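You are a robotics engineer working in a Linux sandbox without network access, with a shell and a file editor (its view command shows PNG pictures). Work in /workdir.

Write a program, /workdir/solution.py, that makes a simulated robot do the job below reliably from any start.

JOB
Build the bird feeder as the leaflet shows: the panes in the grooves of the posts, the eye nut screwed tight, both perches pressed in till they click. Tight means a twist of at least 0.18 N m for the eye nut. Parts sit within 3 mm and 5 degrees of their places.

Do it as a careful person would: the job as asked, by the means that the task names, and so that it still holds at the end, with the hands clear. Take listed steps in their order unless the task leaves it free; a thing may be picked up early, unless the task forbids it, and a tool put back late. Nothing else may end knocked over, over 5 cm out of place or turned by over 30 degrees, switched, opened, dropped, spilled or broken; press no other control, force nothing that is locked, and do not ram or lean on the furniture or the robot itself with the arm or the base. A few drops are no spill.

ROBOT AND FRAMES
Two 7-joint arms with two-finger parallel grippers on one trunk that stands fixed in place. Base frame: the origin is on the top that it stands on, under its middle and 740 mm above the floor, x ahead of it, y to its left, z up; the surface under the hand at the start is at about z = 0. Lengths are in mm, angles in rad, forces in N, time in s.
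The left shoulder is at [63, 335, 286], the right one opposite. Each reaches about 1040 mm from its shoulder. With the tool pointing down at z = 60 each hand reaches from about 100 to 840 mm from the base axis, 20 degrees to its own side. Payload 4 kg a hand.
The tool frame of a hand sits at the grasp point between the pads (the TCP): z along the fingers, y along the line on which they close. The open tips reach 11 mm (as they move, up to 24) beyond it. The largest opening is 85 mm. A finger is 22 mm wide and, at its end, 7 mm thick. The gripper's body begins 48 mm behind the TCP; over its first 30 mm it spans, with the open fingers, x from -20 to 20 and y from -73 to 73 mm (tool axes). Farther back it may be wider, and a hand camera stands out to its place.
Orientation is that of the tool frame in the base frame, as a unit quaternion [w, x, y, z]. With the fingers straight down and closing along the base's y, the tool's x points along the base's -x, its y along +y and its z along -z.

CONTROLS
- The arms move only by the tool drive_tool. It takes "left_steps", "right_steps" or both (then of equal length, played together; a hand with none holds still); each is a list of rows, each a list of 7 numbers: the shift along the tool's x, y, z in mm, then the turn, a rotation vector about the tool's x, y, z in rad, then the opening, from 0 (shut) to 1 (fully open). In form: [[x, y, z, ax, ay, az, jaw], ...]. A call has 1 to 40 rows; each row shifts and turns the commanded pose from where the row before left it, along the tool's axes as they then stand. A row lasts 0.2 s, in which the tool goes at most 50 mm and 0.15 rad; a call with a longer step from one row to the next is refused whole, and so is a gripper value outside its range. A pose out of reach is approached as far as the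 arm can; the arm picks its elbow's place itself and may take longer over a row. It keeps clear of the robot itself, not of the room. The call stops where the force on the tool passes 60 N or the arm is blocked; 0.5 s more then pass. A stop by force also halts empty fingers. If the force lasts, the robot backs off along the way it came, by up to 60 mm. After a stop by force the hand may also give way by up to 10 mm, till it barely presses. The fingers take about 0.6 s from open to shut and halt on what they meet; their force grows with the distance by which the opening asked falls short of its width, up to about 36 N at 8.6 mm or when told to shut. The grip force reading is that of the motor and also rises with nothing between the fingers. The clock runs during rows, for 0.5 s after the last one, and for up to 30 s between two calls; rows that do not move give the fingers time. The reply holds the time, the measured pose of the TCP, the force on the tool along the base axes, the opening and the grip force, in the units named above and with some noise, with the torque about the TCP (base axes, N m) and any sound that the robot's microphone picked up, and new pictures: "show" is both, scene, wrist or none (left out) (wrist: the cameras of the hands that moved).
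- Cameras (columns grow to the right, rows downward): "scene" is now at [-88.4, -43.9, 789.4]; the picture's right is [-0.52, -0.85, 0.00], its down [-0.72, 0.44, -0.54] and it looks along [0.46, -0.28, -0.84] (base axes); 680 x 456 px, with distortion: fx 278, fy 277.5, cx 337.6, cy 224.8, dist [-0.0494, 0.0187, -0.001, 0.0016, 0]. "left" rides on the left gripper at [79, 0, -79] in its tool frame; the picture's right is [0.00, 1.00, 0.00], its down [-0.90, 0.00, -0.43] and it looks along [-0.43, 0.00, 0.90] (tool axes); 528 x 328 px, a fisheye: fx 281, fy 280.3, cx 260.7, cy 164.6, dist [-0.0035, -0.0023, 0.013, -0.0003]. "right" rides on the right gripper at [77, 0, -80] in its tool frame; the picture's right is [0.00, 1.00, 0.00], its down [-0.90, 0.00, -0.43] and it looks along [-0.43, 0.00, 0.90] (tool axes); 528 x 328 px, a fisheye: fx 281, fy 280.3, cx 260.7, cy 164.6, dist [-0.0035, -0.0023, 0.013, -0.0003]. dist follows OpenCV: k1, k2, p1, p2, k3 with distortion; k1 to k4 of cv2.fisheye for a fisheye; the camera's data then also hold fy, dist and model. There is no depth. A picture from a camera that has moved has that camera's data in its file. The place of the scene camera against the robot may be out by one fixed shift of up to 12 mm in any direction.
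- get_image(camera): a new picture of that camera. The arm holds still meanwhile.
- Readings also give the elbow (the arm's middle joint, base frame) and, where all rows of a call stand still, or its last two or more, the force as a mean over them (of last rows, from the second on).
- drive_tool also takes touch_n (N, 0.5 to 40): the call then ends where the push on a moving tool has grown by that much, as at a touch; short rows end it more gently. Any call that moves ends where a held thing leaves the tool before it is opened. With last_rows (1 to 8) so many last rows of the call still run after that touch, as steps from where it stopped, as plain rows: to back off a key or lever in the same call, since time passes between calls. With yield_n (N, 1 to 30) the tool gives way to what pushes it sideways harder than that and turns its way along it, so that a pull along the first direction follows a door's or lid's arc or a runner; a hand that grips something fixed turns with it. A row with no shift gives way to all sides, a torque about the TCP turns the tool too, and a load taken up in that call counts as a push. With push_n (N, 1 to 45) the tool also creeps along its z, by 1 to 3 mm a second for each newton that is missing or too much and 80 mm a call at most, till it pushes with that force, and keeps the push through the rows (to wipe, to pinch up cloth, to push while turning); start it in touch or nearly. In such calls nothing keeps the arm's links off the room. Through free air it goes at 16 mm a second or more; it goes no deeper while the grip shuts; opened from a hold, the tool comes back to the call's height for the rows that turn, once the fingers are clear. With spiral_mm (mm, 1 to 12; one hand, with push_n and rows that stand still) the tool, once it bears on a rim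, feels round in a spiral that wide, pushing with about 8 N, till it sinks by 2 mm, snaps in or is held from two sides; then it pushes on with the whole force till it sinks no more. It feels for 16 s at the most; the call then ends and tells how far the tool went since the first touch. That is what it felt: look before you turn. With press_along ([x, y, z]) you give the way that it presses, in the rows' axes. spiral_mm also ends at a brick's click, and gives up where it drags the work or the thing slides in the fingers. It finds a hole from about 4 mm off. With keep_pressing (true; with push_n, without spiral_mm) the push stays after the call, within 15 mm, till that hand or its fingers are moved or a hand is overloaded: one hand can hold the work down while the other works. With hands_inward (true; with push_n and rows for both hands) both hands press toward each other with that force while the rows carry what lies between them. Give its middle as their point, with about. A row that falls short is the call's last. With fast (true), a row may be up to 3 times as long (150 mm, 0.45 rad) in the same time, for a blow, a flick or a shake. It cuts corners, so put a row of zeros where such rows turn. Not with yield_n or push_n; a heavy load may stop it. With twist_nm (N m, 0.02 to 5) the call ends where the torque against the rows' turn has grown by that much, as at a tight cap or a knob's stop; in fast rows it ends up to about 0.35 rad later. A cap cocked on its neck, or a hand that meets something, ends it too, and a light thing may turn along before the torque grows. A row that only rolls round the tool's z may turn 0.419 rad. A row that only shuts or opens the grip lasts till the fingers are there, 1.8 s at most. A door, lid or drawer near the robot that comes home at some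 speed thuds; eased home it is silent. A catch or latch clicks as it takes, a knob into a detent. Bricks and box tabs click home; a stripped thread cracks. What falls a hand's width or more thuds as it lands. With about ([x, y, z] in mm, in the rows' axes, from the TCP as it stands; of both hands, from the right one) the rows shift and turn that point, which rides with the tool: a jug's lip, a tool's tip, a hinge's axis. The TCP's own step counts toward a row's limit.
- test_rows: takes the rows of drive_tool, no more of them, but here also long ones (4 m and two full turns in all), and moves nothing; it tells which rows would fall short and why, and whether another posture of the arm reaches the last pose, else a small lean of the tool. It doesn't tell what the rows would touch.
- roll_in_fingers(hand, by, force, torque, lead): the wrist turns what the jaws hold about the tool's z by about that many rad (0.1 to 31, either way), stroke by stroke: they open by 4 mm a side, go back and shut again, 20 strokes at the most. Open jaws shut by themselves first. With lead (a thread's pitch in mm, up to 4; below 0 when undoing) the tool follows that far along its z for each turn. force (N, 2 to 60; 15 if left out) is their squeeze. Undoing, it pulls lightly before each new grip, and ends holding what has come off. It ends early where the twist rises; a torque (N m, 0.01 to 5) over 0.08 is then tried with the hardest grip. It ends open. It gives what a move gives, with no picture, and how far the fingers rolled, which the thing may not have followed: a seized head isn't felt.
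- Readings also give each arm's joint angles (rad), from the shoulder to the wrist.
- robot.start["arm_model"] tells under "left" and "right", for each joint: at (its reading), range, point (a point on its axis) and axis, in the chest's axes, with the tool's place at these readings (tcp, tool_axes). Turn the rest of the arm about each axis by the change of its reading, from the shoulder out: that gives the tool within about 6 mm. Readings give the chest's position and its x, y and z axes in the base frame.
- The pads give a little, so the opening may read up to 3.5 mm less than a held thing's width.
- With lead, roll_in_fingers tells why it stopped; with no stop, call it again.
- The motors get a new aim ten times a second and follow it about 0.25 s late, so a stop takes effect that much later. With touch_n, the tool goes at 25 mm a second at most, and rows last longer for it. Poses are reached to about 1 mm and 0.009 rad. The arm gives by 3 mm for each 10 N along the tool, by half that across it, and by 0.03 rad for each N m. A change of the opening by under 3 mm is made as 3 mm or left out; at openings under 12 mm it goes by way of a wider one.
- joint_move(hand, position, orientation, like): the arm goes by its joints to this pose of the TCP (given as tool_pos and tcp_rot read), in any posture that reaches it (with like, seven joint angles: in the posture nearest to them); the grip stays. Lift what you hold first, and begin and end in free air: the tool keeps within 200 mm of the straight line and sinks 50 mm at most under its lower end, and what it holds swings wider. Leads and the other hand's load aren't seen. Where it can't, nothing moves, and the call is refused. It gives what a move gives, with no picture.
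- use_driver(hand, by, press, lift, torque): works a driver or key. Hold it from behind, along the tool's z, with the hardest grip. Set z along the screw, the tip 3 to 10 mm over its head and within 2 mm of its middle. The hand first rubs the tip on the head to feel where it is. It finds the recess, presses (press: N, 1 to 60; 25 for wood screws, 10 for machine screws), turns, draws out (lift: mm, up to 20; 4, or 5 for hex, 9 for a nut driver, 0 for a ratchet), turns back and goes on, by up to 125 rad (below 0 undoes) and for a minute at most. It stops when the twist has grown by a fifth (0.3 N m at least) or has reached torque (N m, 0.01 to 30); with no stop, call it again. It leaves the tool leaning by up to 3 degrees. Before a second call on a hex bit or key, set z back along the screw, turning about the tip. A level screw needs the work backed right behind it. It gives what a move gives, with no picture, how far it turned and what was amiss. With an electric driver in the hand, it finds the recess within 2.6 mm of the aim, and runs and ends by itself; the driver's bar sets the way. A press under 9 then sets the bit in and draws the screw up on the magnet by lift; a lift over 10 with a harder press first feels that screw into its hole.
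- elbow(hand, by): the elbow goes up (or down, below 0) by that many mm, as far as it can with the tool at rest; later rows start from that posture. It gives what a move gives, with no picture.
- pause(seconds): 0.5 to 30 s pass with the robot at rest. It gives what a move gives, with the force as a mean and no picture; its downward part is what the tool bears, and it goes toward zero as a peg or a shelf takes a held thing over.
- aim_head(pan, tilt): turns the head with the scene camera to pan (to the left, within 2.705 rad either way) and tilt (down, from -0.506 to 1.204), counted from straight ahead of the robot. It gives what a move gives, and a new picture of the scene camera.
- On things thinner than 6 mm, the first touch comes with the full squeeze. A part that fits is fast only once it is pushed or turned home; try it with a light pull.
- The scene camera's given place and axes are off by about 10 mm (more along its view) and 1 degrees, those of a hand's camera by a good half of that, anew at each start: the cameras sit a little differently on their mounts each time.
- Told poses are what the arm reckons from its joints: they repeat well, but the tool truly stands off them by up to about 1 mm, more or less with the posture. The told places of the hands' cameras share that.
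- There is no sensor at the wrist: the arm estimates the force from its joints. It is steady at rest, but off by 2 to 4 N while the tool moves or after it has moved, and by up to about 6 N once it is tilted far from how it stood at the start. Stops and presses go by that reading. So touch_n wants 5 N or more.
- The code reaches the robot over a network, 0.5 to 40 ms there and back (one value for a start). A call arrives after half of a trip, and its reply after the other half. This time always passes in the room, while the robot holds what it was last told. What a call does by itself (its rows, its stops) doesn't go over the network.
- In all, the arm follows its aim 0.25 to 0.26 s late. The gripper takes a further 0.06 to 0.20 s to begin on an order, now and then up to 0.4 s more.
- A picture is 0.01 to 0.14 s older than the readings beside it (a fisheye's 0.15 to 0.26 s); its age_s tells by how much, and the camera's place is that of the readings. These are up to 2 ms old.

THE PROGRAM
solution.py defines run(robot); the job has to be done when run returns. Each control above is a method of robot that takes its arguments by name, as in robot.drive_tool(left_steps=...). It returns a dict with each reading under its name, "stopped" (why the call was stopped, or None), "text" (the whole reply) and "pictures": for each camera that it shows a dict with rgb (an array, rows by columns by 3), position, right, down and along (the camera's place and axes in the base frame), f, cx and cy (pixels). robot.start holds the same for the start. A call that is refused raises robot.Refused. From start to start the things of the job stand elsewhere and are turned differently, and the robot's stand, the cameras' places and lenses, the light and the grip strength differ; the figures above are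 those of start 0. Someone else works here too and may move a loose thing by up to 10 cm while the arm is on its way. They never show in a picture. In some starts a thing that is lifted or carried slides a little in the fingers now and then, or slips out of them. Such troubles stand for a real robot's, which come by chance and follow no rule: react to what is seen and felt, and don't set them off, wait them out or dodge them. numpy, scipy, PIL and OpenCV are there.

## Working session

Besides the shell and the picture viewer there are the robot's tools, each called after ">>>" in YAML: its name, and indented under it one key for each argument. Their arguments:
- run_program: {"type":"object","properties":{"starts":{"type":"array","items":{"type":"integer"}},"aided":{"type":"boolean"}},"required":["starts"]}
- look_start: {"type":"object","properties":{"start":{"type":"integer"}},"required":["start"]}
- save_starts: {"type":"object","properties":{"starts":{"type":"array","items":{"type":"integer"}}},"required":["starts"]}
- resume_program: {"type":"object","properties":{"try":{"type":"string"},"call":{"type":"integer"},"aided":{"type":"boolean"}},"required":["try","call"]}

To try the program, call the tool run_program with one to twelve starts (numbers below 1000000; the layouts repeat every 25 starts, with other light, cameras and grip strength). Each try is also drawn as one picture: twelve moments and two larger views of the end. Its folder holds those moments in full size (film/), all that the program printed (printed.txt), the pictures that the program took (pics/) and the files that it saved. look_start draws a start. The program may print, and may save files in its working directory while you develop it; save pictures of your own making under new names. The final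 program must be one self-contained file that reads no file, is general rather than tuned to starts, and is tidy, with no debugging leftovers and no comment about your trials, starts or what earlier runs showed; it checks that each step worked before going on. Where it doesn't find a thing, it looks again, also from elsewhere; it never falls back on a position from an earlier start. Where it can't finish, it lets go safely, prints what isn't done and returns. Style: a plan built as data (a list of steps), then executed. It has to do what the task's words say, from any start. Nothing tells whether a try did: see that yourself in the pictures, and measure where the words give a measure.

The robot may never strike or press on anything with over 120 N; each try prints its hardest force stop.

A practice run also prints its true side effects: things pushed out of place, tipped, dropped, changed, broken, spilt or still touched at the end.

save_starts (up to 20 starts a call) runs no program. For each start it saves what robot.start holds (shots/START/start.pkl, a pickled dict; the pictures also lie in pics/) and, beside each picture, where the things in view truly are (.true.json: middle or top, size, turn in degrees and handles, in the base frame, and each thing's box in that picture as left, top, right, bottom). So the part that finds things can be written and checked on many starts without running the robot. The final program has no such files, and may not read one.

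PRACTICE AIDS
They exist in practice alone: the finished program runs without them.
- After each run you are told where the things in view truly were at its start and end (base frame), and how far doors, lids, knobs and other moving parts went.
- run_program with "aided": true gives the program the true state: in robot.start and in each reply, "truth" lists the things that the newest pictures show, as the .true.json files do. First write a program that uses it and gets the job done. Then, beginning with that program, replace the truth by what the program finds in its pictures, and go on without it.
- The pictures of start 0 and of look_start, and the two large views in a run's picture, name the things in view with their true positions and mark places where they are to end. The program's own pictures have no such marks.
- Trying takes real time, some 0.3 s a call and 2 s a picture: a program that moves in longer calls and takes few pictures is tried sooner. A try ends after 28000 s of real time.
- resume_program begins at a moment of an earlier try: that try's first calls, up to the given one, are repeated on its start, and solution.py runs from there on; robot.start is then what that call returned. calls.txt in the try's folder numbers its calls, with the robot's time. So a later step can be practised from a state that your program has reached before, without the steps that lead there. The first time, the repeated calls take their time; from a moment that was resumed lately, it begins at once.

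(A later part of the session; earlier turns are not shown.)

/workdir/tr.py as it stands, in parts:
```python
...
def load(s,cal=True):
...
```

>>> run_program:
  starts: [260,261,262,263,264,265,266,267,268,269,270,271]

```text
start 260: the program ran to its end; ended at 828 s after 397 calls; force stops 0; side effects: none; picture: runs/068_start260/film.png
truly, at the start (base frame, mm): bird feeder floor middle [538.0, -210.0, 101.0], turned 104.0 degrees; seed cone middle [635.0, -25.0, 28.0], turned 89.0 degrees; grooved post middle [627.0, -590.0, 76.0], turned 92.0 degrees; feeder pane middle [418.0, -439.0, 58.0], turned 92.0 degrees; grooved post middle [624.0, -525.0, 76.0], turned 92.0 degrees; feeder pane middle [423.0, -563.0, 58.0], turned 92.0 degrees; grooved post middle [622.0, -460.0, 76.0], turned -178.0 degrees; feeder pane middle [518.0, -435.0, 58.0], turned 92.0 degrees; grooved post middle [619.0, -395.0, 76.0], turned 2.0 degrees; feeder pane middle [523.0, -559.0, 58.0], turned 92.0 degrees; feeder roof middle [472.0, 107.0, 42.0], turned 89.0 degrees; eye nut middle [500.0, -33.0, 27.0], turned 89.0 degrees; round perch middle [603.0, 110.0, 21.0], turned 89.0 degrees; round perch middle [653.0, 110.0, 21.0], turned 89.0 degrees; leaflet middle [250.0, -220.0, 133.0], turned 90.0 degrees; cream parts board middle [532.0, 66.0, 11.0], turned 89.0 degrees
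truly, at the end (base frame, mm): bird feeder floor middle [539.0, -212.0, 101.0], turned 103.0 degrees; seed cone middle [539.0, -213.0, 38.0], turned -153.0 degrees; grooved post middle [505.0, -268.0, 67.0], turned 13.0 degrees; feeder pane middle [494.0, -224.0, 80.0], turned -77.0 degrees; grooved post middle [594.0, -247.0, 67.0], turned 104.0 degrees; feeder pane middle [549.0, -258.0, 80.0], turned -166.0 degrees; grooved post middle [573.0, -157.0, 67.0], turned -167.0 degrees; feeder pane middle [584.0, -203.0, 80.0], turned 103.0 degrees; grooved post middle [484.0, -178.0, 67.0], turned -76.0 degrees; feeder roof middle [539.0, -213.0, 161.0], turned 104.0 degrees; eye nut middle [539.0, -213.0, 214.0], turned 50.0 degrees; round perch middle [434.0, -237.0, 27.0], turned 103.0 degrees; round perch middle [644.0, -188.0, 27.0], turned 103.0 degrees; teal t-shirt middle [264.0, -745.0, 44.0], its own corners (two of the hem, then the upper outer ends) [[257.0, -748.0, 33.0], [251.0, -743.0, 7.0], [325.0, -756.0, 6.0], [181.0, -777.0, 6.0]], the middle of its top edge [262.0, -804.0, 7.0], 15% lying open; cream parts board middle [518.0, -497.0, 13.0], turned 92.0 degrees; splint basket middle [270.0, -752.0, 28.0], turned 90.0 degrees
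The eye nut took a twist of 0.41 N m.
The bird feeder is built.

start 261: the program ran to its end; ended at 917 s after 448 calls; force stops 0; side effects: none; picture: runs/068_start261/film.png
truly, at the start (base frame, mm): bird feeder floor middle [511.0, -220.0, 101.0], turned 92.0 degrees; seed cone middle [638.0, -33.0, 28.0], turned 86.0 degrees; grooved post middle [637.0, -576.0, 76.0], turned 92.0 degrees; feeder pane middle [430.0, -422.0, 58.0], turned 92.0 degrees; grooved post middle [635.0, -511.0, 76.0], turned 92.0 degrees; feeder pane middle [433.0, -546.0, 58.0], turned 92.0 degrees; grooved post middle [633.0, -446.0, 76.0], turned -178.0 degrees; feeder pane middle [530.0, -420.0, 58.0], turned 92.0 degrees; grooved post middle [631.0, -381.0, 76.0], turned 2.0 degrees; feeder pane middle [533.0, -544.0, 58.0], turned 92.0 degrees; feeder roof middle [481.0, 107.0, 42.0], turned 86.0 degrees; eye nut middle [502.0, -35.0, 27.0], turned 86.0 degrees; round perch middle [612.0, 103.0, 21.0], turned 86.0 degrees; round perch middle [662.0, 100.0, 21.0], turned 86.0 degrees; cream parts board middle [539.0, 63.0, 11.0], turned 86.0 degrees; cream parts board middle [529.0, -482.0, 13.0], turned 92.0 degrees
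truly, at the end (base frame, mm): bird feeder floor middle [513.0, -220.0, 101.0], turned 92.0 degrees; seed cone middle [513.0, -221.0, 38.0], turned -152.0 degrees; grooved post middle [469.0, -268.0, 67.0], turned 2.0 degrees; feeder pane middle [468.0, -222.0, 80.0], turned -88.0 degrees; grooved post middle [561.0, -265.0, 67.0], turned 92.0 degrees; feeder pane middle [515.0, -267.0, 80.0], turned -178.0 degrees; grooved post middle [466.0, -176.0, 67.0], turned -87.0 degrees; feeder pane middle [559.0, -219.0, 80.0], turned 92.0 degrees; grooved post middle [558.0, -173.0, 67.0], turned -179.0 degrees; feeder pane middle [512.0, -174.0, 80.0], turned -178.0 degrees; feeder roof middle [514.0, -221.0, 161.0], turned 92.0 degrees; eye nut middle [513.0, -220.0, 214.0], turned 51.0 degrees; round perch middle [621.0, -218.0, 27.0], turned 91.0 degrees; round perch middle [405.0, -223.0, 27.0], turned 91.0 degrees; teal t-shirt middle [264.0, -745.0, 44.0], its own corners (two of the hem, then the upper outer ends) [[257.0, -748.0, 33.0], [251.0, -743.0, 7.0], [325.0, -756.0, 6.0], [181.0, -777.0, 6.0]], the middle of its top edge [262.0, -804.0, 7.0], 15% lying open; cream parts board middle [529.0, -482.0, 13.0], turned 92.0 degrees
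The eye nut took a twist of 0.38 N m.
The bird feeder is built.

start 262: the program ran to its end; ended at 1116 s after 534 calls; force stops 0; side effects: none; picture: runs/068_start262/film.png
truly, at the start (base frame, mm): bird feeder floor middle [539.0, -229.0, 101.0], turned 103.0 degrees; seed cone middle [639.0, -8.0, 28.0], turned 91.0 degrees; grooved post middle [635.0, -613.0, 76.0], turned 90.0 degrees; feeder pane middle [432.0, -453.0, 58.0], turned 90.0 degrees; grooved post middle [635.0, -548.0, 76.0], turned 90.0 degrees; feeder pane middle [432.0, -577.0, 58.0], turned 90.0 degrees; grooved post middle [635.0, -483.0, 76.0], turned 180.0 degrees; feeder pane middle [532.0, -453.0, 58.0], turned 90.0 degrees; grooved post middle [635.0, -418.0, 76.0], turned 0.0 degrees; feeder pane middle [532.0, -577.0, 58.0], turned 90.0 degrees; feeder roof middle [473.0, 120.0, 42.0], turned 91.0 degrees; eye nut middle [505.0, -19.0, 27.0], turned 91.0 degrees; round perch middle [603.0, 127.0, 21.0], turned 91.0 degrees; round perch middle [653.0, 128.0, 21.0], turned 91.0 degrees; cream parts board middle [530.0, -515.0, 13.0], turned 90.0 degrees; leaflet middle [264.0, -250.0, 133.0], turned 91.0 degrees
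truly, at the end (base frame, mm): bird feeder floor middle [593.0, -265.0, 101.0], turned 102.0 degrees; seed cone middle [593.0, -265.0, 38.0], turned 161.0 degrees; grooved post middle [558.0, -320.0, 67.0], turned 12.0 degrees; feeder pane middle [604.0, -310.0, 80.0], turned -168.0 degrees; grooved post middle [648.0, -300.0, 67.0], turned 102.0 degrees; feeder pane middle [548.0, -275.0, 80.0], turned -78.0 degrees; grooved post middle [628.0, -210.0, 67.0], turned -167.0 degrees; feeder pane middle [638.0, -255.0, 80.0], turned 102.0 degrees; grooved post middle [538.0, -230.0, 67.0], turned -78.0 degrees; feeder pane middle [583.0, -220.0, 80.0], turned -167.0 degrees; feeder roof middle [593.0, -266.0, 161.0], turned 103.0 degrees; eye nut middle [593.0, -265.0, 214.0], turned 50.0 degrees; round perch middle [487.0, -288.0, 27.0], turned 102.0 degrees; round perch middle [699.0, -242.0, 27.0], turned 102.0 degrees; teal t-shirt middle [264.0, -746.0, 44.0], its own corners (two of the hem, then the upper outer ends) [[257.0, -748.0, 33.0], [251.0, -743.0, 7.0], [325.0, -756.0, 6.0], [181.0, -777.0, 6.0]], the middle of its top edge [262.0, -804.0, 7.0], 15% lying open; cream parts board middle [530.0, -515.0, 13.0], turned 90.0 degrees
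slide pane 2 into its grooves: the pane is no longer between the pads
slide pane 2 into its grooves: the part slipped out of the fingers
The eye nut took a twist of 0.41 N m.
lay perch 2 in its notches: the fingers missed the perch
The bird feeder is built.

start 263: the program ran to its end; ended at 1047 s after 520 calls; force stops 0; side effects: none; picture: runs/068_start263/film.png
truly, at the start (base frame, mm): bird feeder floor middle [526.0, -216.0, 101.0], turned 75.0 degrees; seed cone middle [640.0, -28.0, 28.0], turned 91.0 degrees; grooved post middle [635.0, -613.0, 76.0], turned 90.0 degrees; feeder pane middle [432.0, -453.0, 58.0], turned 90.0 degrees; grooved post middle [635.0, -548.0, 76.0], turned 90.0 degrees; feeder pane middle [432.0, -577.0, 58.0], turned 90.0 degrees; grooved post middle [635.0, -483.0, 76.0], turned 180.0 degrees; feeder pane middle [532.0, -453.0, 58.0], turned 90.0 degrees; grooved post middle [635.0, -418.0, 76.0], turned 0.0 degrees; feeder pane middle [532.0, -577.0, 58.0], turned 90.0 degrees; feeder roof middle [472.0, 98.0, 42.0], turned 91.0 degrees; eye nut middle [505.0, -41.0, 27.0], turned 91.0 degrees; round perch middle [602.0, 106.0, 21.0], turned 91.0 degrees; round perch middle [652.0, 107.0, 21.0], turned 91.0 degrees; cream parts board middle [530.0, -515.0, 13.0], turned 90.0 degrees; cream parts board middle [533.0, 59.0, 11.0], turned 91.0 degrees
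truly, at the end (base frame, mm): bird feeder floor middle [529.0, -218.0, 101.0], turned 74.0 degrees; seed cone middle [529.0, -217.0, 38.0], turned 105.0 degrees; grooved post middle [560.0, -275.0, 67.0], turned 74.0 degrees; grooved post middle [472.0, -250.0, 67.0], turned -16.0 degrees; feeder pane middle [484.0, -206.0, 80.0], turned -106.0 degrees; grooved post middle [497.0, -161.0, 67.0], turned -106.0 degrees; feeder pane middle [516.0, -263.0, 80.0], turned -16.0 degrees; feeder roof middle [529.0, -218.0, 161.0], turned 74.0 degrees; eye nut middle [529.0, -218.0, 214.0], turned 22.0 degrees; round perch middle [425.0, -188.0, 27.0], turned 74.0 degrees; round perch middle [632.0, -248.0, 27.0], turned 74.0 degrees; teal t-shirt middle [264.0, -746.0, 44.0], its own corners (two of the hem, then the upper outer ends) [[257.0, -748.0, 33.0], [251.0, -743.0, 7.0], [325.0, -756.0, 6.0], [181.0, -777.0, 6.0]], the middle of its top edge [262.0, -804.0, 7.0], 15% lying open; cream parts board middle [530.0, -515.0, 13.0], turned 90.0 degrees; splint basket middle [270.0, -752.0, 28.0], turned 90.0 degrees; scrap tray middle [280.0, 315.0, 23.0], turned 90.0 degrees; leaflet middle [251.0, -259.0, 133.0], turned 86.0 degrees
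slide pane 3 into its grooves: the part slipped out of the fingers
The eye nut took a twist of 0.35 N m.
lay perch 2 in its notches: the perch does not go in
The bird feeder is built.

start 264: the program ran to its end; ended at 939 s after 430 calls; force stops 0; side effects: none; picture: runs/068_start264/film.png
truly, at the start (base frame, mm): bird feeder floor middle [504.0, -190.0, 101.0], turned 89.0 degrees; seed cone middle [636.0, -15.0, 28.0], turned 89.0 degrees; grooved post middle [627.0, -599.0, 76.0], turned 91.0 degrees; feeder pane middle [421.0, -444.0, 58.0], turned 91.0 degrees; grooved post middle [626.0, -534.0, 76.0], turned 91.0 degrees; feeder pane middle [423.0, -568.0, 58.0], turned 91.0 degrees; grooved post middle [624.0, -469.0, 76.0], turned -179.0 degrees; feeder pane middle [521.0, -442.0, 58.0], turned 91.0 degrees; grooved post middle [623.0, -404.0, 76.0], turned 1.0 degrees; feeder pane middle [523.0, -566.0, 58.0], turned 91.0 degrees; feeder roof middle [472.0, 117.0, 42.0], turned 89.0 degrees; eye nut middle [500.0, -23.0, 27.0], turned 89.0 degrees; round perch middle [603.0, 121.0, 21.0], turned 89.0 degrees; round perch middle [653.0, 120.0, 21.0], turned 89.0 degrees; cream parts board middle [520.0, -504.0, 13.0], turned 91.0 degrees; leaflet middle [243.0, -238.0, 133.0], turned 90.0 degrees
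truly, at the end (base frame, mm): bird feeder floor middle [505.0, -190.0, 101.0], turned 88.0 degrees; seed cone middle [505.0, -190.0, 38.0], turned 85.0 degrees; grooved post middle [549.0, -238.0, 67.0], turned 88.0 degrees; feeder pane middle [551.0, -192.0, 80.0], turned -92.0 degrees; grooved post middle [457.0, -234.0, 67.0], turned -2.0 degrees; feeder pane middle [504.0, -236.0, 80.0], turned 178.0 degrees; grooved post middle [553.0, -146.0, 67.0], turned 178.0 degrees; feeder pane middle [459.0, -189.0, 80.0], turned -91.0 degrees; grooved post middle [460.0, -142.0, 67.0], turned -92.0 degrees; feeder pane middle [507.0, -144.0, 80.0], turned -3.0 degrees; feeder roof middle [505.0, -190.0, 161.0], turned 88.0 degrees; eye nut middle [505.0, -190.0, 214.0], turned 38.0 degrees; round perch middle [613.0, -194.0, 27.0], turned 88.0 degrees; round perch middle [397.0, -186.0, 27.0], turned 88.0 degrees; teal t-shirt middle [264.0, -746.0, 44.0], its own corners (two of the hem, then the upper outer ends) [[257.0, -748.0, 33.0], [251.0, -743.0, 7.0], [325.0, -756.0, 6.0], [181.0, -777.0, 6.0]], the middle of its top edge [262.0, -804.0, 7.0], 15% lying open; cream parts board middle [520.0, -504.0, 13.0], turned 91.0 degrees
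slide pane 3 into its grooves: the part slipped out of the fingers
The eye nut took a twist of 0.39 N m.
The bird feeder is built.

start 265: the program ran to its end; ended at 935 s after 454 calls; force stops 0; side effects: none; picture: runs/068_start265/film.png
truly, at the start (base frame, mm): bird feeder floor middle [519.0, -231.0, 101.0], turned 97.0 degrees; seed cone middle [637.0, -27.0, 28.0], turned 88.0 degrees; grooved post middle [628.0, -605.0, 76.0], turned 88.0 degrees; feeder pane middle [431.0, -438.0, 58.0], turned 88.0 degrees; grooved post middle [631.0, -540.0, 76.0], turned 88.0 degrees; feeder pane middle [427.0, -562.0, 58.0], turned 88.0 degrees; grooved post middle [633.0, -475.0, 76.0], turned 178.0 degrees; feeder pane middle [531.0, -442.0, 58.0], turned 88.0 degrees; grooved post middle [635.0, -410.0, 76.0], turned -2.0 degrees; feeder pane middle [527.0, -566.0, 58.0], turned 88.0 degrees; feeder roof middle [476.0, 109.0, 42.0], turned 88.0 degrees; eye nut middle [502.0, -32.0, 27.0], turned 88.0 degrees; round perch middle [607.0, 110.0, 21.0], turned 88.0 degrees; round perch middle [657.0, 108.0, 21.0], turned 88.0 degrees; cream parts board middle [535.0, 67.0, 11.0], turned 88.0 degrees; teal t-shirt middle [264.0, -746.0, 44.0], its own corners (two of the hem, then the upper outer ends) [[257.0, -748.0, 33.0], [251.0, -743.0, 7.0], [325.0, -756.0, 6.0], [181.0, -777.0, 6.0]], the middle of its top edge [262.0, -804.0, 7.0], 15% lying open
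truly, at the end (base frame, mm): bird feeder floor middle [520.0, -233.0, 101.0], turned 96.0 degrees; seed cone middle [520.0, -233.0, 38.0], turned 57.0 degrees; grooved post middle [480.0, -284.0, 67.0], turned 6.0 degrees; feeder pane middle [475.0, -239.0, 80.0], turned -84.0 degrees; grooved post middle [571.0, -274.0, 67.0], turned 96.0 degrees; feeder pane middle [526.0, -279.0, 80.0], turned -174.0 degrees; grooved post middle [562.0, -183.0, 67.0], turned -174.0 degrees; feeder pane middle [567.0, -229.0, 80.0], turned 96.0 degrees; grooved post middle [470.0, -193.0, 67.0], turned -84.0 degrees; feeder roof middle [521.0, -234.0, 161.0], turned 96.0 degrees; eye nut middle [520.0, -233.0, 214.0], turned 42.0 degrees; round perch middle [413.0, -245.0, 27.0], turned 96.0 degrees; round perch middle [628.0, -222.0, 27.0], turned 96.0 degrees; teal t-shirt middle [264.0, -746.0, 44.0], its own corners (two of the hem, then the upper outer ends) [[257.0, -748.0, 33.0], [251.0, -743.0, 7.0], [325.0, -756.0, 6.0], [181.0, -777.0, 6.0]], the middle of its top edge [262.0, -804.0, 7.0], 15% lying open; cream parts board middle [527.0, -504.0, 13.0], turned 88.0 degrees; splint basket middle [270.0, -752.0, 28.0], turned 90.0 degrees
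The eye nut took a twist of 0.42 N m.
The bird feeder is built.

start 266: the program ran to its end; ended at 925 s after 443 calls; force stops 0; side effects: none; picture: runs/068_start266/film.png
truly, at the start (base frame, mm): bird feeder floor middle [513.0, -219.0, 101.0], turned 92.0 degrees; seed cone middle [627.0, -52.0, 28.0], turned 82.0 degrees; grooved post middle [622.0, -577.0, 76.0], turned 86.0 degrees; feeder pane middle [431.0, -403.0, 58.0], turned 86.0 degrees; grooved post middle [627.0, -512.0, 76.0], turned 86.0 degrees; feeder pane middle [422.0, -527.0, 58.0], turned 86.0 degrees; grooved post middle [631.0, -447.0, 76.0], turned 176.0 degrees; feeder pane middle [531.0, -410.0, 58.0], turned 86.0 degrees; grooved post middle [636.0, -382.0, 76.0], turned -4.0 degrees; feeder pane middle [522.0, -534.0, 58.0], turned 86.0 degrees; feeder roof middle [482.0, 101.0, 42.0], turned 82.0 degrees; eye nut middle [492.0, -42.0, 27.0], turned 82.0 degrees; round perch middle [612.0, 87.0, 21.0], turned 82.0 degrees; round perch middle [662.0, 80.0, 21.0], turned 82.0 degrees; leaflet middle [251.0, -245.0, 133.0], turned 90.0 degrees; cream parts board middle [536.0, 53.0, 11.0], turned 82.0 degrees
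truly, at the end (base frame, mm): bird feeder floor middle [511.0, -219.0, 101.0], turned 92.0 degrees; seed cone middle [511.0, -219.0, 38.0], turned 25.0 degrees; grooved post middle [467.0, -266.0, 67.0], turned 2.0 degrees; feeder pane middle [465.0, -220.0, 80.0], turned 92.0 degrees; grooved post middle [559.0, -264.0, 67.0], turned 91.0 degrees; feeder pane middle [512.0, -265.0, 80.0], turned -179.0 degrees; grooved post middle [464.0, -174.0, 67.0], turned -88.0 degrees; feeder pane middle [557.0, -217.0, 80.0], turned 92.0 degrees; grooved post middle [556.0, -172.0, 67.0], turned -178.0 degrees; feeder roof middle [512.0, -220.0, 161.0], turned 92.0 degrees; eye nut middle [511.0, -219.0, 214.0], turned 49.0 degrees; round perch middle [403.0, -222.0, 27.0], turned 92.0 degrees; round perch middle [619.0, -216.0, 27.0], turned 92.0 degrees; teal t-shirt middle [264.0, -746.0, 44.0], its own corners (two of the hem, then the upper outer ends) [[257.0, -748.0, 33.0], [251.0, -743.0, 7.0], [325.0, -756.0, 6.0], [181.0, -777.0, 6.0]], the middle of its top edge [262.0, -804.0, 7.0], 15% lying open; cream parts board middle [524.0, -472.0, 13.0], turned 86.0 degrees; splint basket middle [270.0, -752.0, 28.0], turned 90.0 degrees
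The eye nut took a twist of 0.33 N m.
lay perch 1 in its notches: the perch does not seem to sit as it should
The bird feeder is built.

start 267: the program ran to its end; ended at 1172 s after 549 calls; force stops 0; side effects: none; picture: runs/068_start267/film.png
truly, at the start (base frame, mm): bird feeder floor middle [528.0, -230.0, 101.0], turned 100.0 degrees; seed cone middle [624.0, -35.0, 28.0], turned 80.0 degrees; grooved post middle [621.0, -610.0, 76.0], turned 90.0 degrees; feeder pane middle [418.0, -450.0, 58.0], turned 90.0 degrees; grooved post middle [621.0, -545.0, 76.0], turned 90.0 degrees; feeder pane middle [418.0, -574.0, 58.0], turned 90.0 degrees; grooved post middle [621.0, -480.0, 76.0], turned 180.0 degrees; feeder pane middle [518.0, -450.0, 58.0], turned 90.0 degrees; grooved post middle [621.0, -415.0, 76.0], turned 0.0 degrees; feeder pane middle [518.0, -574.0, 58.0], turned 90.0 degrees; feeder roof middle [485.0, 123.0, 42.0], turned 80.0 degrees; eye nut middle [489.0, -20.0, 27.0], turned 80.0 degrees; round perch middle [614.0, 104.0, 21.0], turned 80.0 degrees; round perch middle [664.0, 95.0, 21.0], turned 80.0 degrees; cream parts board middle [537.0, 73.0, 11.0], turned 80.0 degrees; teal t-shirt middle [264.0, -745.0, 44.0], its own corners (two of the hem, then the upper outer ends) [[257.0, -748.0, 33.0], [251.0, -743.0, 7.0], [325.0, -756.0, 6.0], [181.0, -777.0, 6.0]], the middle of its top edge [262.0, -804.0, 7.0], 15% lying open
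truly, at the end (base frame, mm): bird feeder floor middle [528.0, -229.0, 101.0], turned 100.0 degrees; seed cone middle [528.0, -230.0, 38.0], turned -180.0 degrees; grooved post middle [490.0, -282.0, 67.0], turned 10.0 degrees; feeder pane middle [482.0, -237.0, 80.0], turned -80.0 degrees; grooved post middle [581.0, -266.0, 67.0], turned 100.0 degrees; feeder pane middle [535.0, -275.0, 80.0], turned -170.0 degrees; grooved post middle [565.0, -176.0, 67.0], turned -170.0 degrees; feeder pane middle [573.0, -221.0, 80.0], turned 100.0 degrees; grooved post middle [474.0, -191.0, 67.0], turned -79.0 degrees; feeder pane middle [520.0, -183.0, 80.0], turned -170.0 degrees; feeder roof middle [527.0, -228.0, 161.0], turned -79.0 degrees; eye nut middle [528.0, -229.0, 214.0], turned 59.0 degrees; round perch middle [421.0, -247.0, 27.0], turned 100.0 degrees; round perch middle [634.0, -211.0, 27.0], turned 100.0 degrees; teal t-shirt middle [264.0, -745.0, 44.0], its own corners (two of the hem, then the upper outer ends) [[257.0, -748.0, 33.0], [251.0, -743.0, 7.0], [325.0, -756.0, 6.0], [181.0, -777.0, 6.0]], the middle of its top edge [262.0, -804.0, 7.0], 15% lying open; cream parts board middle [516.0, -512.0, 13.0], turned 90.0 degrees
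set the roof on: the roof is not where it was seen
start the eye nut on the rod: the part slipped out of the fingers
The eye nut took a twist of 0.35 N m.
The bird feeder is built.

start 268: the program ran to its end; ended at 914 s after 434 calls; force stops 0; side effects: none; picture: runs/068_start268/film.png
truly, at the start (base frame, mm): bird feeder floor middle [522.0, -249.0, 101.0], turned 87.0 degrees; seed cone middle [631.0, -25.0, 28.0], turned 85.0 degrees; grooved post middle [632.0, -606.0, 76.0], turned 88.0 degrees; feeder pane middle [435.0, -439.0, 58.0], turned 88.0 degrees; grooved post middle [635.0, -541.0, 76.0], turned 88.0 degrees; feeder pane middle [431.0, -563.0, 58.0], turned 88.0 degrees; grooved post middle [637.0, -476.0, 76.0], turned 178.0 degrees; feeder pane middle [535.0, -442.0, 58.0], turned 88.0 degrees; grooved post middle [639.0, -411.0, 76.0], turned -2.0 degrees; feeder pane middle [531.0, -566.0, 58.0], turned 88.0 degrees; feeder roof middle [477.0, 118.0, 42.0], turned 85.0 degrees; eye nut middle [495.0, -24.0, 27.0], turned 85.0 degrees; round perch middle [607.0, 113.0, 21.0], turned 85.0 degrees; round perch middle [657.0, 109.0, 21.0], turned 85.0 degrees; leaflet middle [250.0, -214.0, 133.0], turned 90.0 degrees; cream parts board middle [533.0, 74.0, 11.0], turned 85.0 degrees
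truly, at the end (base frame, mm): bird feeder floor middle [567.0, -175.0, 101.0], turned 85.0 degrees; seed cone middle [567.0, -176.0, 38.0], turned 94.0 degrees; grooved post middle [609.0, -225.0, 67.0], turned 85.0 degrees; feeder pane middle [613.0, -180.0, 80.0], turned -95.0 degrees; grooved post middle [517.0, -217.0, 67.0], turned -5.0 degrees; feeder pane middle [564.0, -222.0, 80.0], turned 175.0 degrees; grooved post middle [617.0, -134.0, 67.0], turned 175.0 degrees; feeder pane middle [522.0, -172.0, 80.0], turned -95.0 degrees; grooved post middle [526.0, -126.0, 67.0], turned -95.0 degrees; feeder pane middle [572.0, -130.0, 80.0], turned 175.0 degrees; feeder roof middle [567.0, -176.0, 161.0], turned 85.0 degrees; eye nut middle [567.0, -175.0, 214.0], turned 45.0 degrees; round perch middle [460.0, -166.0, 27.0], turned 85.0 degrees; round perch middle [675.0, -185.0, 27.0], turned 85.0 degrees; teal t-shirt middle [264.0, -746.0, 44.0], its own corners (two of the hem, then the upper outer ends) [[257.0, -748.0, 33.0], [251.0, -743.0, 7.0], [325.0, -756.0, 6.0], [181.0, -777.0, 6.0]], the middle of its top edge [262.0, -804.0, 7.0], 15% lying open; cream parts board middle [531.0, -504.0, 13.0], turned 88.0 degrees
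The eye nut took a twist of 0.30 N m.
The bird feeder is built.

start 269: the program ran to its end; ended at 920 s after 455 calls; force stops 0; side effects: none; picture: runs/068_start269/film.png
truly, at the start (base frame, mm): bird feeder floor middle [527.0, -245.0, 101.0], turned 99.0 degrees; seed cone middle [640.0, -31.0, 28.0], turned 89.0 degrees; grooved post middle [635.0, -613.0, 76.0], turned 90.0 degrees; feeder pane middle [432.0, -453.0, 58.0], turned 90.0 degrees; grooved post middle [635.0, -548.0, 76.0], turned 90.0 degrees; feeder pane middle [432.0, -577.0, 58.0], turned 90.0 degrees; grooved post middle [635.0, -483.0, 76.0], turned 180.0 degrees; feeder pane middle [532.0, -453.0, 58.0], turned 90.0 degrees; grooved post middle [635.0, -418.0, 76.0], turned 0.0 degrees; feeder pane middle [532.0, -577.0, 58.0], turned 90.0 degrees; feeder roof middle [477.0, 101.0, 42.0], turned 89.0 degrees; eye nut middle [505.0, -39.0, 27.0], turned 89.0 degrees; round perch middle [607.0, 104.0, 21.0], turned 89.0 degrees; round perch middle [657.0, 104.0, 21.0], turned 89.0 degrees; cream parts board middle [536.0, 60.0, 11.0], turned 89.0 degrees; cream parts board middle [530.0, -515.0, 13.0], turned 90.0 degrees
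truly, at the end (base frame, mm): bird feeder floor middle [525.0, -246.0, 101.0], turned 98.0 degrees; seed cone middle [525.0, -245.0, 38.0], turned 67.0 degrees; grooved post middle [486.0, -298.0, 67.0], turned 8.0 degrees; feeder pane middle [479.0, -253.0, 80.0], turned -82.0 degrees; grooved post middle [577.0, -285.0, 67.0], turned 99.0 degrees; feeder pane middle [531.0, -291.0, 80.0], turned -172.0 degrees; grooved post middle [564.0, -193.0, 67.0], turned -172.0 degrees; feeder pane middle [570.0, -239.0, 80.0], turned 98.0 degrees; grooved post middle [473.0, -207.0, 67.0], turned -82.0 degrees; feeder roof middle [525.0, -246.0, 161.0], turned 9.0 degrees; eye nut middle [525.0, -246.0, 214.0], turned 60.0 degrees; round perch middle [418.0, -261.0, 27.0], turned 98.0 degrees; round perch middle [632.0, -230.0, 27.0], turned 98.0 degrees; teal t-shirt middle [264.0, -746.0, 44.0], its own corners (two of the hem, then the upper outer ends) [[257.0, -748.0, 33.0], [251.0, -743.0, 7.0], [325.0, -756.0, 6.0], [181.0, -777.0, 6.0]], the middle of its top edge [262.0, -804.0, 7.0], 15% lying open; cream parts board middle [530.0, -515.0, 13.0], turned 90.0 degrees; splint basket middle [270.0, -752.0, 28.0], turned 90.0 degrees
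The eye nut took a twist of 0.40 N m.
The bird feeder is built.

start 270: the program ran to its end; ended at 1086 s after 503 calls; force stops 0; side effects: none; picture: runs/068_start270/film.png
truly, at the start (base frame, mm): bird feeder floor middle [508.0, -267.0, 101.0], turned 100.0 degrees; seed cone middle [636.0, -22.0, 28.0], turned 87.0 degrees; grooved post middle [635.0, -613.0, 76.0], turned 90.0 degrees; feeder pane middle [432.0, -453.0, 58.0], turned 90.0 degrees; grooved post middle [635.0, -548.0, 76.0], turned 90.0 degrees; feeder pane middle [432.0, -577.0, 58.0], turned 90.0 degrees; grooved post middle [635.0, -482.0, 76.0], turned 180.0 degrees; feeder pane middle [532.0, -453.0, 58.0], turned 90.0 degrees; grooved post middle [635.0, -418.0, 76.0], turned 0.0 degrees; feeder pane middle [532.0, -577.0, 58.0], turned 90.0 degrees; feeder roof middle [479.0, 117.0, 42.0], turned 87.0 degrees; eye nut middle [501.0, -24.0, 27.0], turned 87.0 degrees; round perch middle [610.0, 114.0, 21.0], turned 87.0 degrees; round perch middle [660.0, 111.0, 21.0], turned 87.0 degrees; cream parts board middle [530.0, -515.0, 13.0], turned 90.0 degrees; leaflet middle [242.0, -227.0, 133.0], turned 88.0 degrees
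truly, at the end (base frame, mm): bird feeder floor middle [506.0, -268.0, 101.0], turned 99.0 degrees; seed cone middle [506.0, -268.0, 38.0], turned 50.0 degrees; grooved post middle [468.0, -321.0, 67.0], turned 9.0 degrees; feeder pane middle [461.0, -276.0, 80.0], turned -81.0 degrees; grooved post middle [559.0, -306.0, 67.0], turned 99.0 degrees; feeder pane middle [514.0, -313.0, 80.0], turned 9.0 degrees; grooved post middle [544.0, -215.0, 67.0], turned -170.0 degrees; feeder pane middle [551.0, -260.0, 80.0], turned 100.0 degrees; grooved post middle [453.0, -231.0, 67.0], turned -81.0 degrees; feeder pane middle [498.0, -223.0, 80.0], turned -170.0 degrees; feeder roof middle [506.0, -268.0, 161.0], turned 100.0 degrees; eye nut middle [506.0, -268.0, 214.0], turned 60.0 degrees; round perch middle [399.0, -286.0, 27.0], turned 99.0 degrees; round perch middle [612.0, -251.0, 27.0], turned 99.0 degrees; teal t-shirt middle [264.0, -745.0, 44.0], its own corners (two of the hem, then the upper outer ends) [[257.0, -748.0, 33.0], [251.0, -743.0, 7.0], [325.0, -756.0, 6.0], [181.0, -777.0, 6.0]], the middle of its top edge [262.0, -804.0, 7.0], 15% lying open; cream parts board middle [530.0, -515.0, 13.0], turned 90.0 degrees
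slide pane 4 into its grooves: the part slipped out of the fingers
The eye nut took a twist of 0.33 N m.
lay perch 1 in its notches: the part slipped out of the fingers
lay perch 2 in its notches: the part slipped out of the fingers
The bird feeder is built.

start 271: the program ran to its end; ended at 830 s after 386 calls; force stops 0; side effects: none; picture: runs/068_start271/film.png
truly, at the start (base frame, mm): bird feeder floor middle [514.0, -242.0, 101.0], turned 84.0 degrees; seed cone middle [639.0, -13.0, 28.0], turned 89.0 degrees; grooved post middle [634.0, -597.0, 76.0], turned 92.0 degrees; feeder pane middle [425.0, -446.0, 58.0], turned 92.0 degrees; grooved post middle [632.0, -532.0, 76.0], turned 92.0 degrees; feeder pane middle [430.0, -570.0, 58.0], turned 92.0 degrees; grooved post middle [629.0, -467.0, 76.0], turned -178.0 degrees; feeder pane middle [525.0, -442.0, 58.0], turned 92.0 degrees; grooved post middle [626.0, -402.0, 76.0], turned 2.0 degrees; feeder pane middle [530.0, -565.0, 58.0], turned 92.0 degrees; feeder roof middle [478.0, 121.0, 42.0], turned 89.0 degrees; eye nut middle [504.0, -19.0, 27.0], turned 89.0 degrees; round perch middle [608.0, 123.0, 21.0], turned 89.0 degrees; round perch middle [658.0, 122.0, 21.0], turned 89.0 degrees; cream parts board middle [525.0, -504.0, 13.0], turned 92.0 degrees; cream parts board middle [537.0, 80.0, 11.0], turned 89.0 degrees
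truly, at the end (base frame, mm): bird feeder floor middle [515.0, -242.0, 101.0], turned 83.0 degrees; seed cone middle [515.0, -242.0, 38.0], turned 50.0 degrees; grooved post middle [555.0, -293.0, 67.0], turned 83.0 degrees; feeder pane middle [561.0, -248.0, 80.0], turned -96.0 degrees; grooved post middle [463.0, -283.0, 67.0], turned -7.0 degrees; feeder pane middle [509.0, -289.0, 80.0], turned 174.0 degrees; grooved post middle [566.0, -202.0, 67.0], turned 173.0 degrees; feeder pane middle [469.0, -238.0, 80.0], turned -97.0 degrees; grooved post middle [474.0, -192.0, 67.0], turned -96.0 degrees; feeder roof middle [514.0, -243.0, 161.0], turned 84.0 degrees; eye nut middle [514.0, -242.0, 214.0], turned 34.0 degrees; round perch middle [407.0, -230.0, 27.0], turned 83.0 degrees; round perch middle [622.0, -255.0, 27.0], turned 83.0 degrees; teal t-shirt middle [264.0, -746.0, 44.0], its own corners (two of the hem, then the upper outer ends) [[257.0, -748.0, 33.0], [251.0, -743.0, 7.0], [325.0, -756.0, 6.0], [181.0, -777.0, 6.0]], the middle of its top edge [262.0, -804.0, 7.0], 15% lying open; cream parts board middle [526.0, -504.0, 13.0], turned 92.0 degrees; splint basket middle [270.0, -752.0, 28.0], turned 90.0 degrees
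The eye nut took a twist of 0.36 N m.
The bird feeder is built.
```

```bash
cd /workdir; python - <<'E'
import glob,json
from PIL import Image, ImageDraw
im=Image.new('RGB',(528*4,328*3))
for n,d in enumerate(sorted(glob.glob('runs/068*'))):
    P=sorted(glob.glob(d+'/pics/*.png'))
    for i,p in enumerate(P):
        if p.endswith('_left.png'):
            j=json.load(open(p[:-4]+'.json'))
            if j['along'][2]>-0.8 and j['along'][1]<-0.5 and P[i-1].endswith('_right.png') and int(p.split('/')[-1][:3])-int(P[i-1].split('/')[-1][:3])==1: last=i
    p=P[last-1]; a=Image.open(p).convert('RGB'); ImageDraw.Draw(a).text((4,4),d[-3:]+' '+p.split('/')[-1],fill=(0,0,255))
    im.paste(a,(n%4*528,n//4*328))
im.save('m_top.png')
P=[]
for s in (262,268):
    Q=sorted(glob.glob(f'runs/068_start{s}/pics/*.png')); P+=Q[:2]+Q[3:7]
Q=sorted(glob.glob('runs/068_start263/pics/*.png')); P+=Q[-12:]
im=Image.new('RGB',(352*6,219*4))
for n,p in enumerate(P):
    a=Image.open(p).convert('RGB').resize((352,219)); ImageDraw.Draw(a).text((4,4),p[14:17]+' '+p.split('/')[-1],fill=(0,0,255)); im.paste(a,(n%6*352,n//6*219))
im.save('m262.png')
E
for f in runs/06[78]*/printed.txt; do grep -q "slipped" $f && echo -n "${f:14:3} "; done; echo; cat runs/06[78]*/printed.txt | grep -o "twist of [0-9.]*" | sort | sed -n '1p;$p'; cat runs/06[78]*/printed.txt | grep ":" | cut -d: -f2 | sort | uniq -c; sed -n '/^def click_in/,/^def empty_hand/p' solution.py; cmp solution.py runs/068_start271/solution.py && echo unchanged
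```

```text
248 252 255 256 262 263 264 267 270 
twist of 0.26
twist of 0.45
      3  no grip fits the post
      2  the fingers missed the perch
      1  the pane is no longer between the pads
     13  the part slipped out of the fingers
      1  the perch does not go in
      1  the perch does not seem to sit as it should
      2  the roof is not where it was seen
def click_in(bench, count):
    """Presses the perch that lies loose in its notches, harder and harder till it snaps.

    One that does not may lie too far off the middle: it is judged more strictly each time, till it is laid afresh.
    """
    install(bench, PERCHES, count)
    for perch in bench.built(PERCHES):
        if not perch.fast and not bench.snapped:
            tool, arm = fingertips_on(bench, perch), bench.arm
            bench.set_fingers(0)
            bench.travel(raised(tool, 10))
            bench.unchecked = perch
            arm.move(raised(tool, -5), step=1.5, touch_n=6)
            at_rest = arm.force
            for force in (15, 25, 35, 45):
                if not bench.snapped and arm.error(tool) < 5:
                    drift = (arm.pose - tool)[:3, 3] - 0.3 * (arm.force - at_rest)
                    arm.move(shift(*-drift[:2]) @ arm.aim)
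                    arm.press(force)
            arm.lift(12)
            if not bench.snapped:
                perch.leeway *= 0.4
                raise Trouble("the perch did not click")
        perch.fast = True
    if bench.unchecked:
        inspect(bench)


def withdraw(bench):
    for arm in (bench.other(bench.arm), bench.arm):
        bench.use(arm)
        bench.park()


def empty_hand(bench):
unchanged
```

View /workdir/m_top.png

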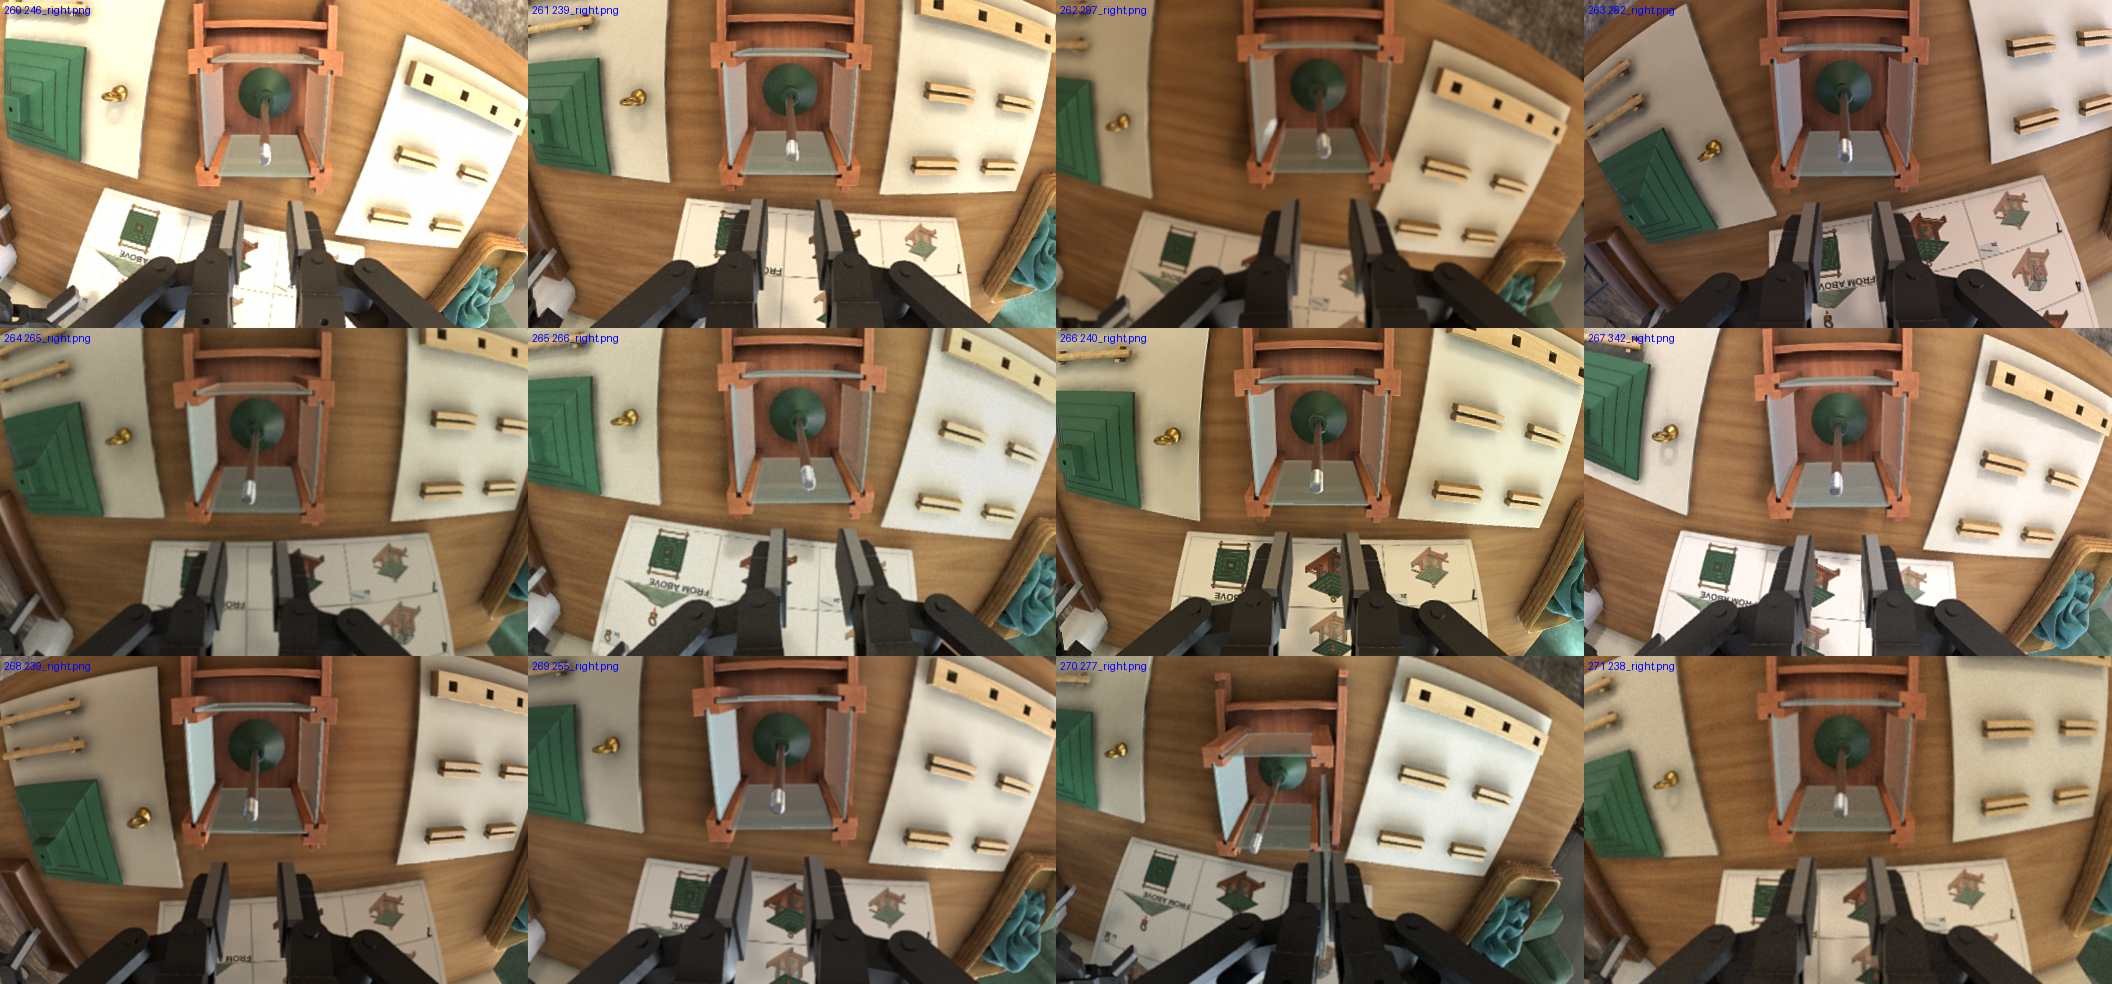

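View /workdir/m262.png

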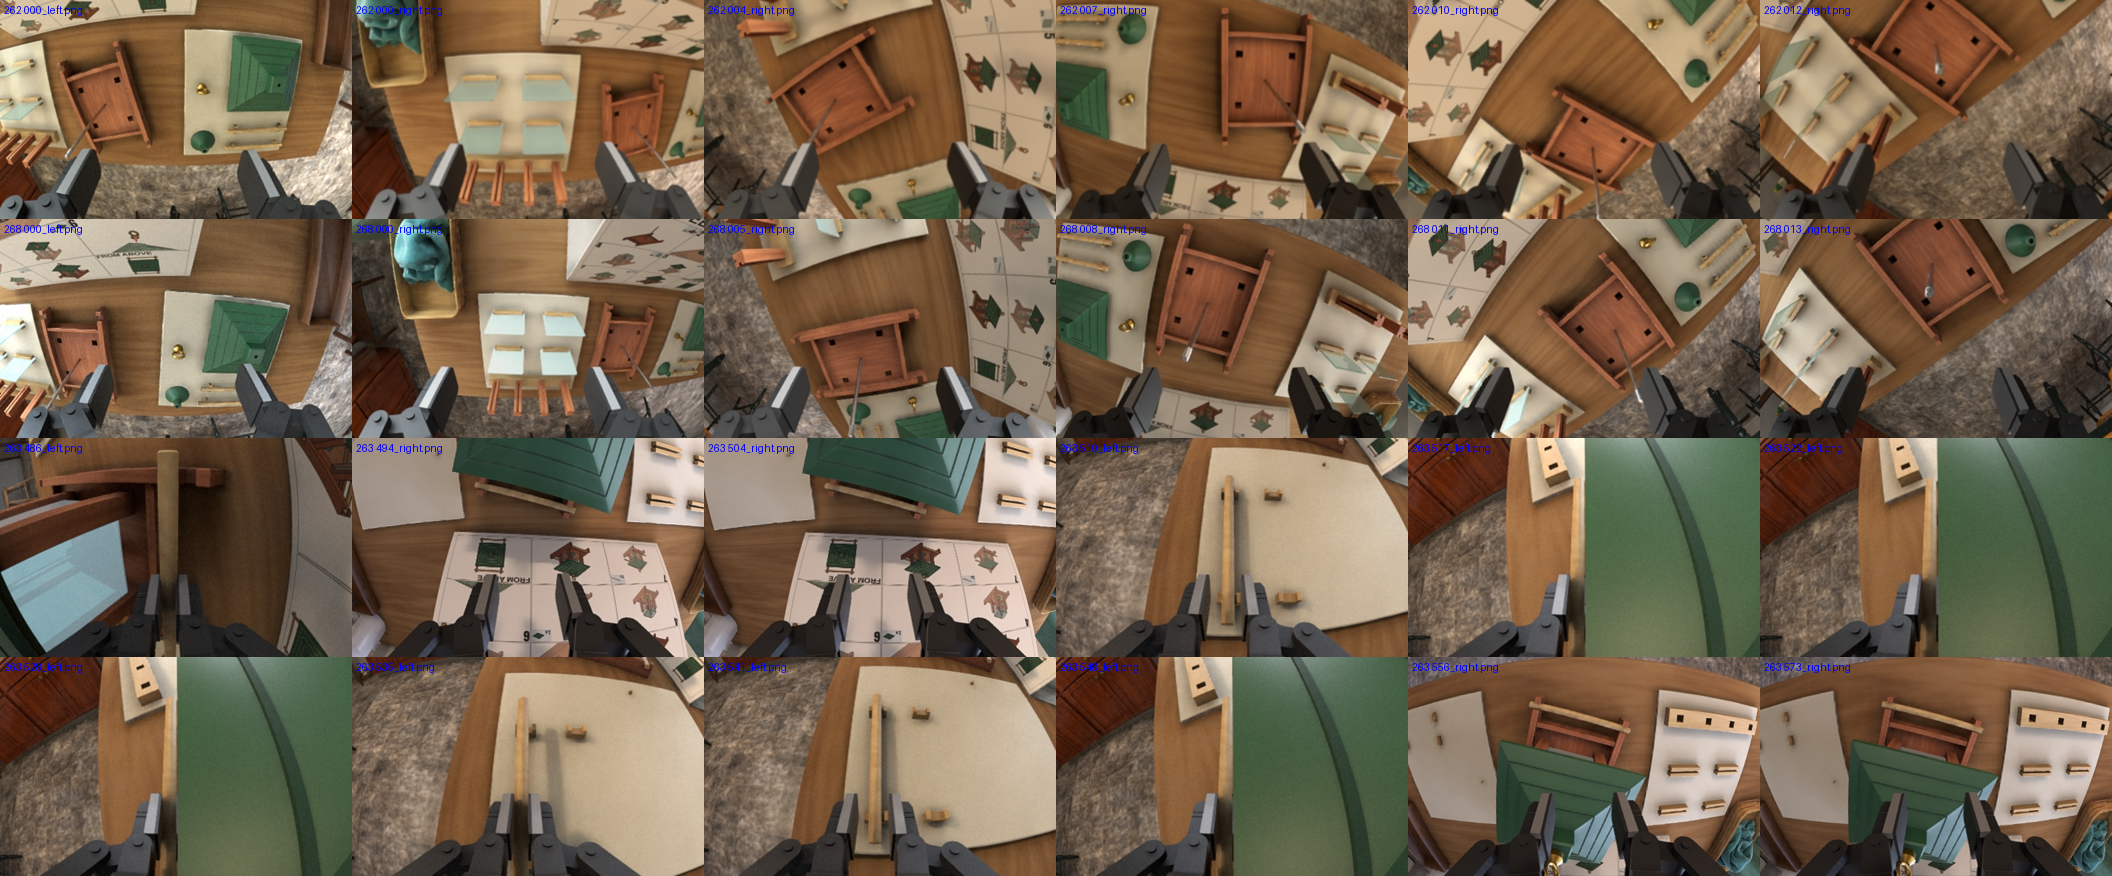

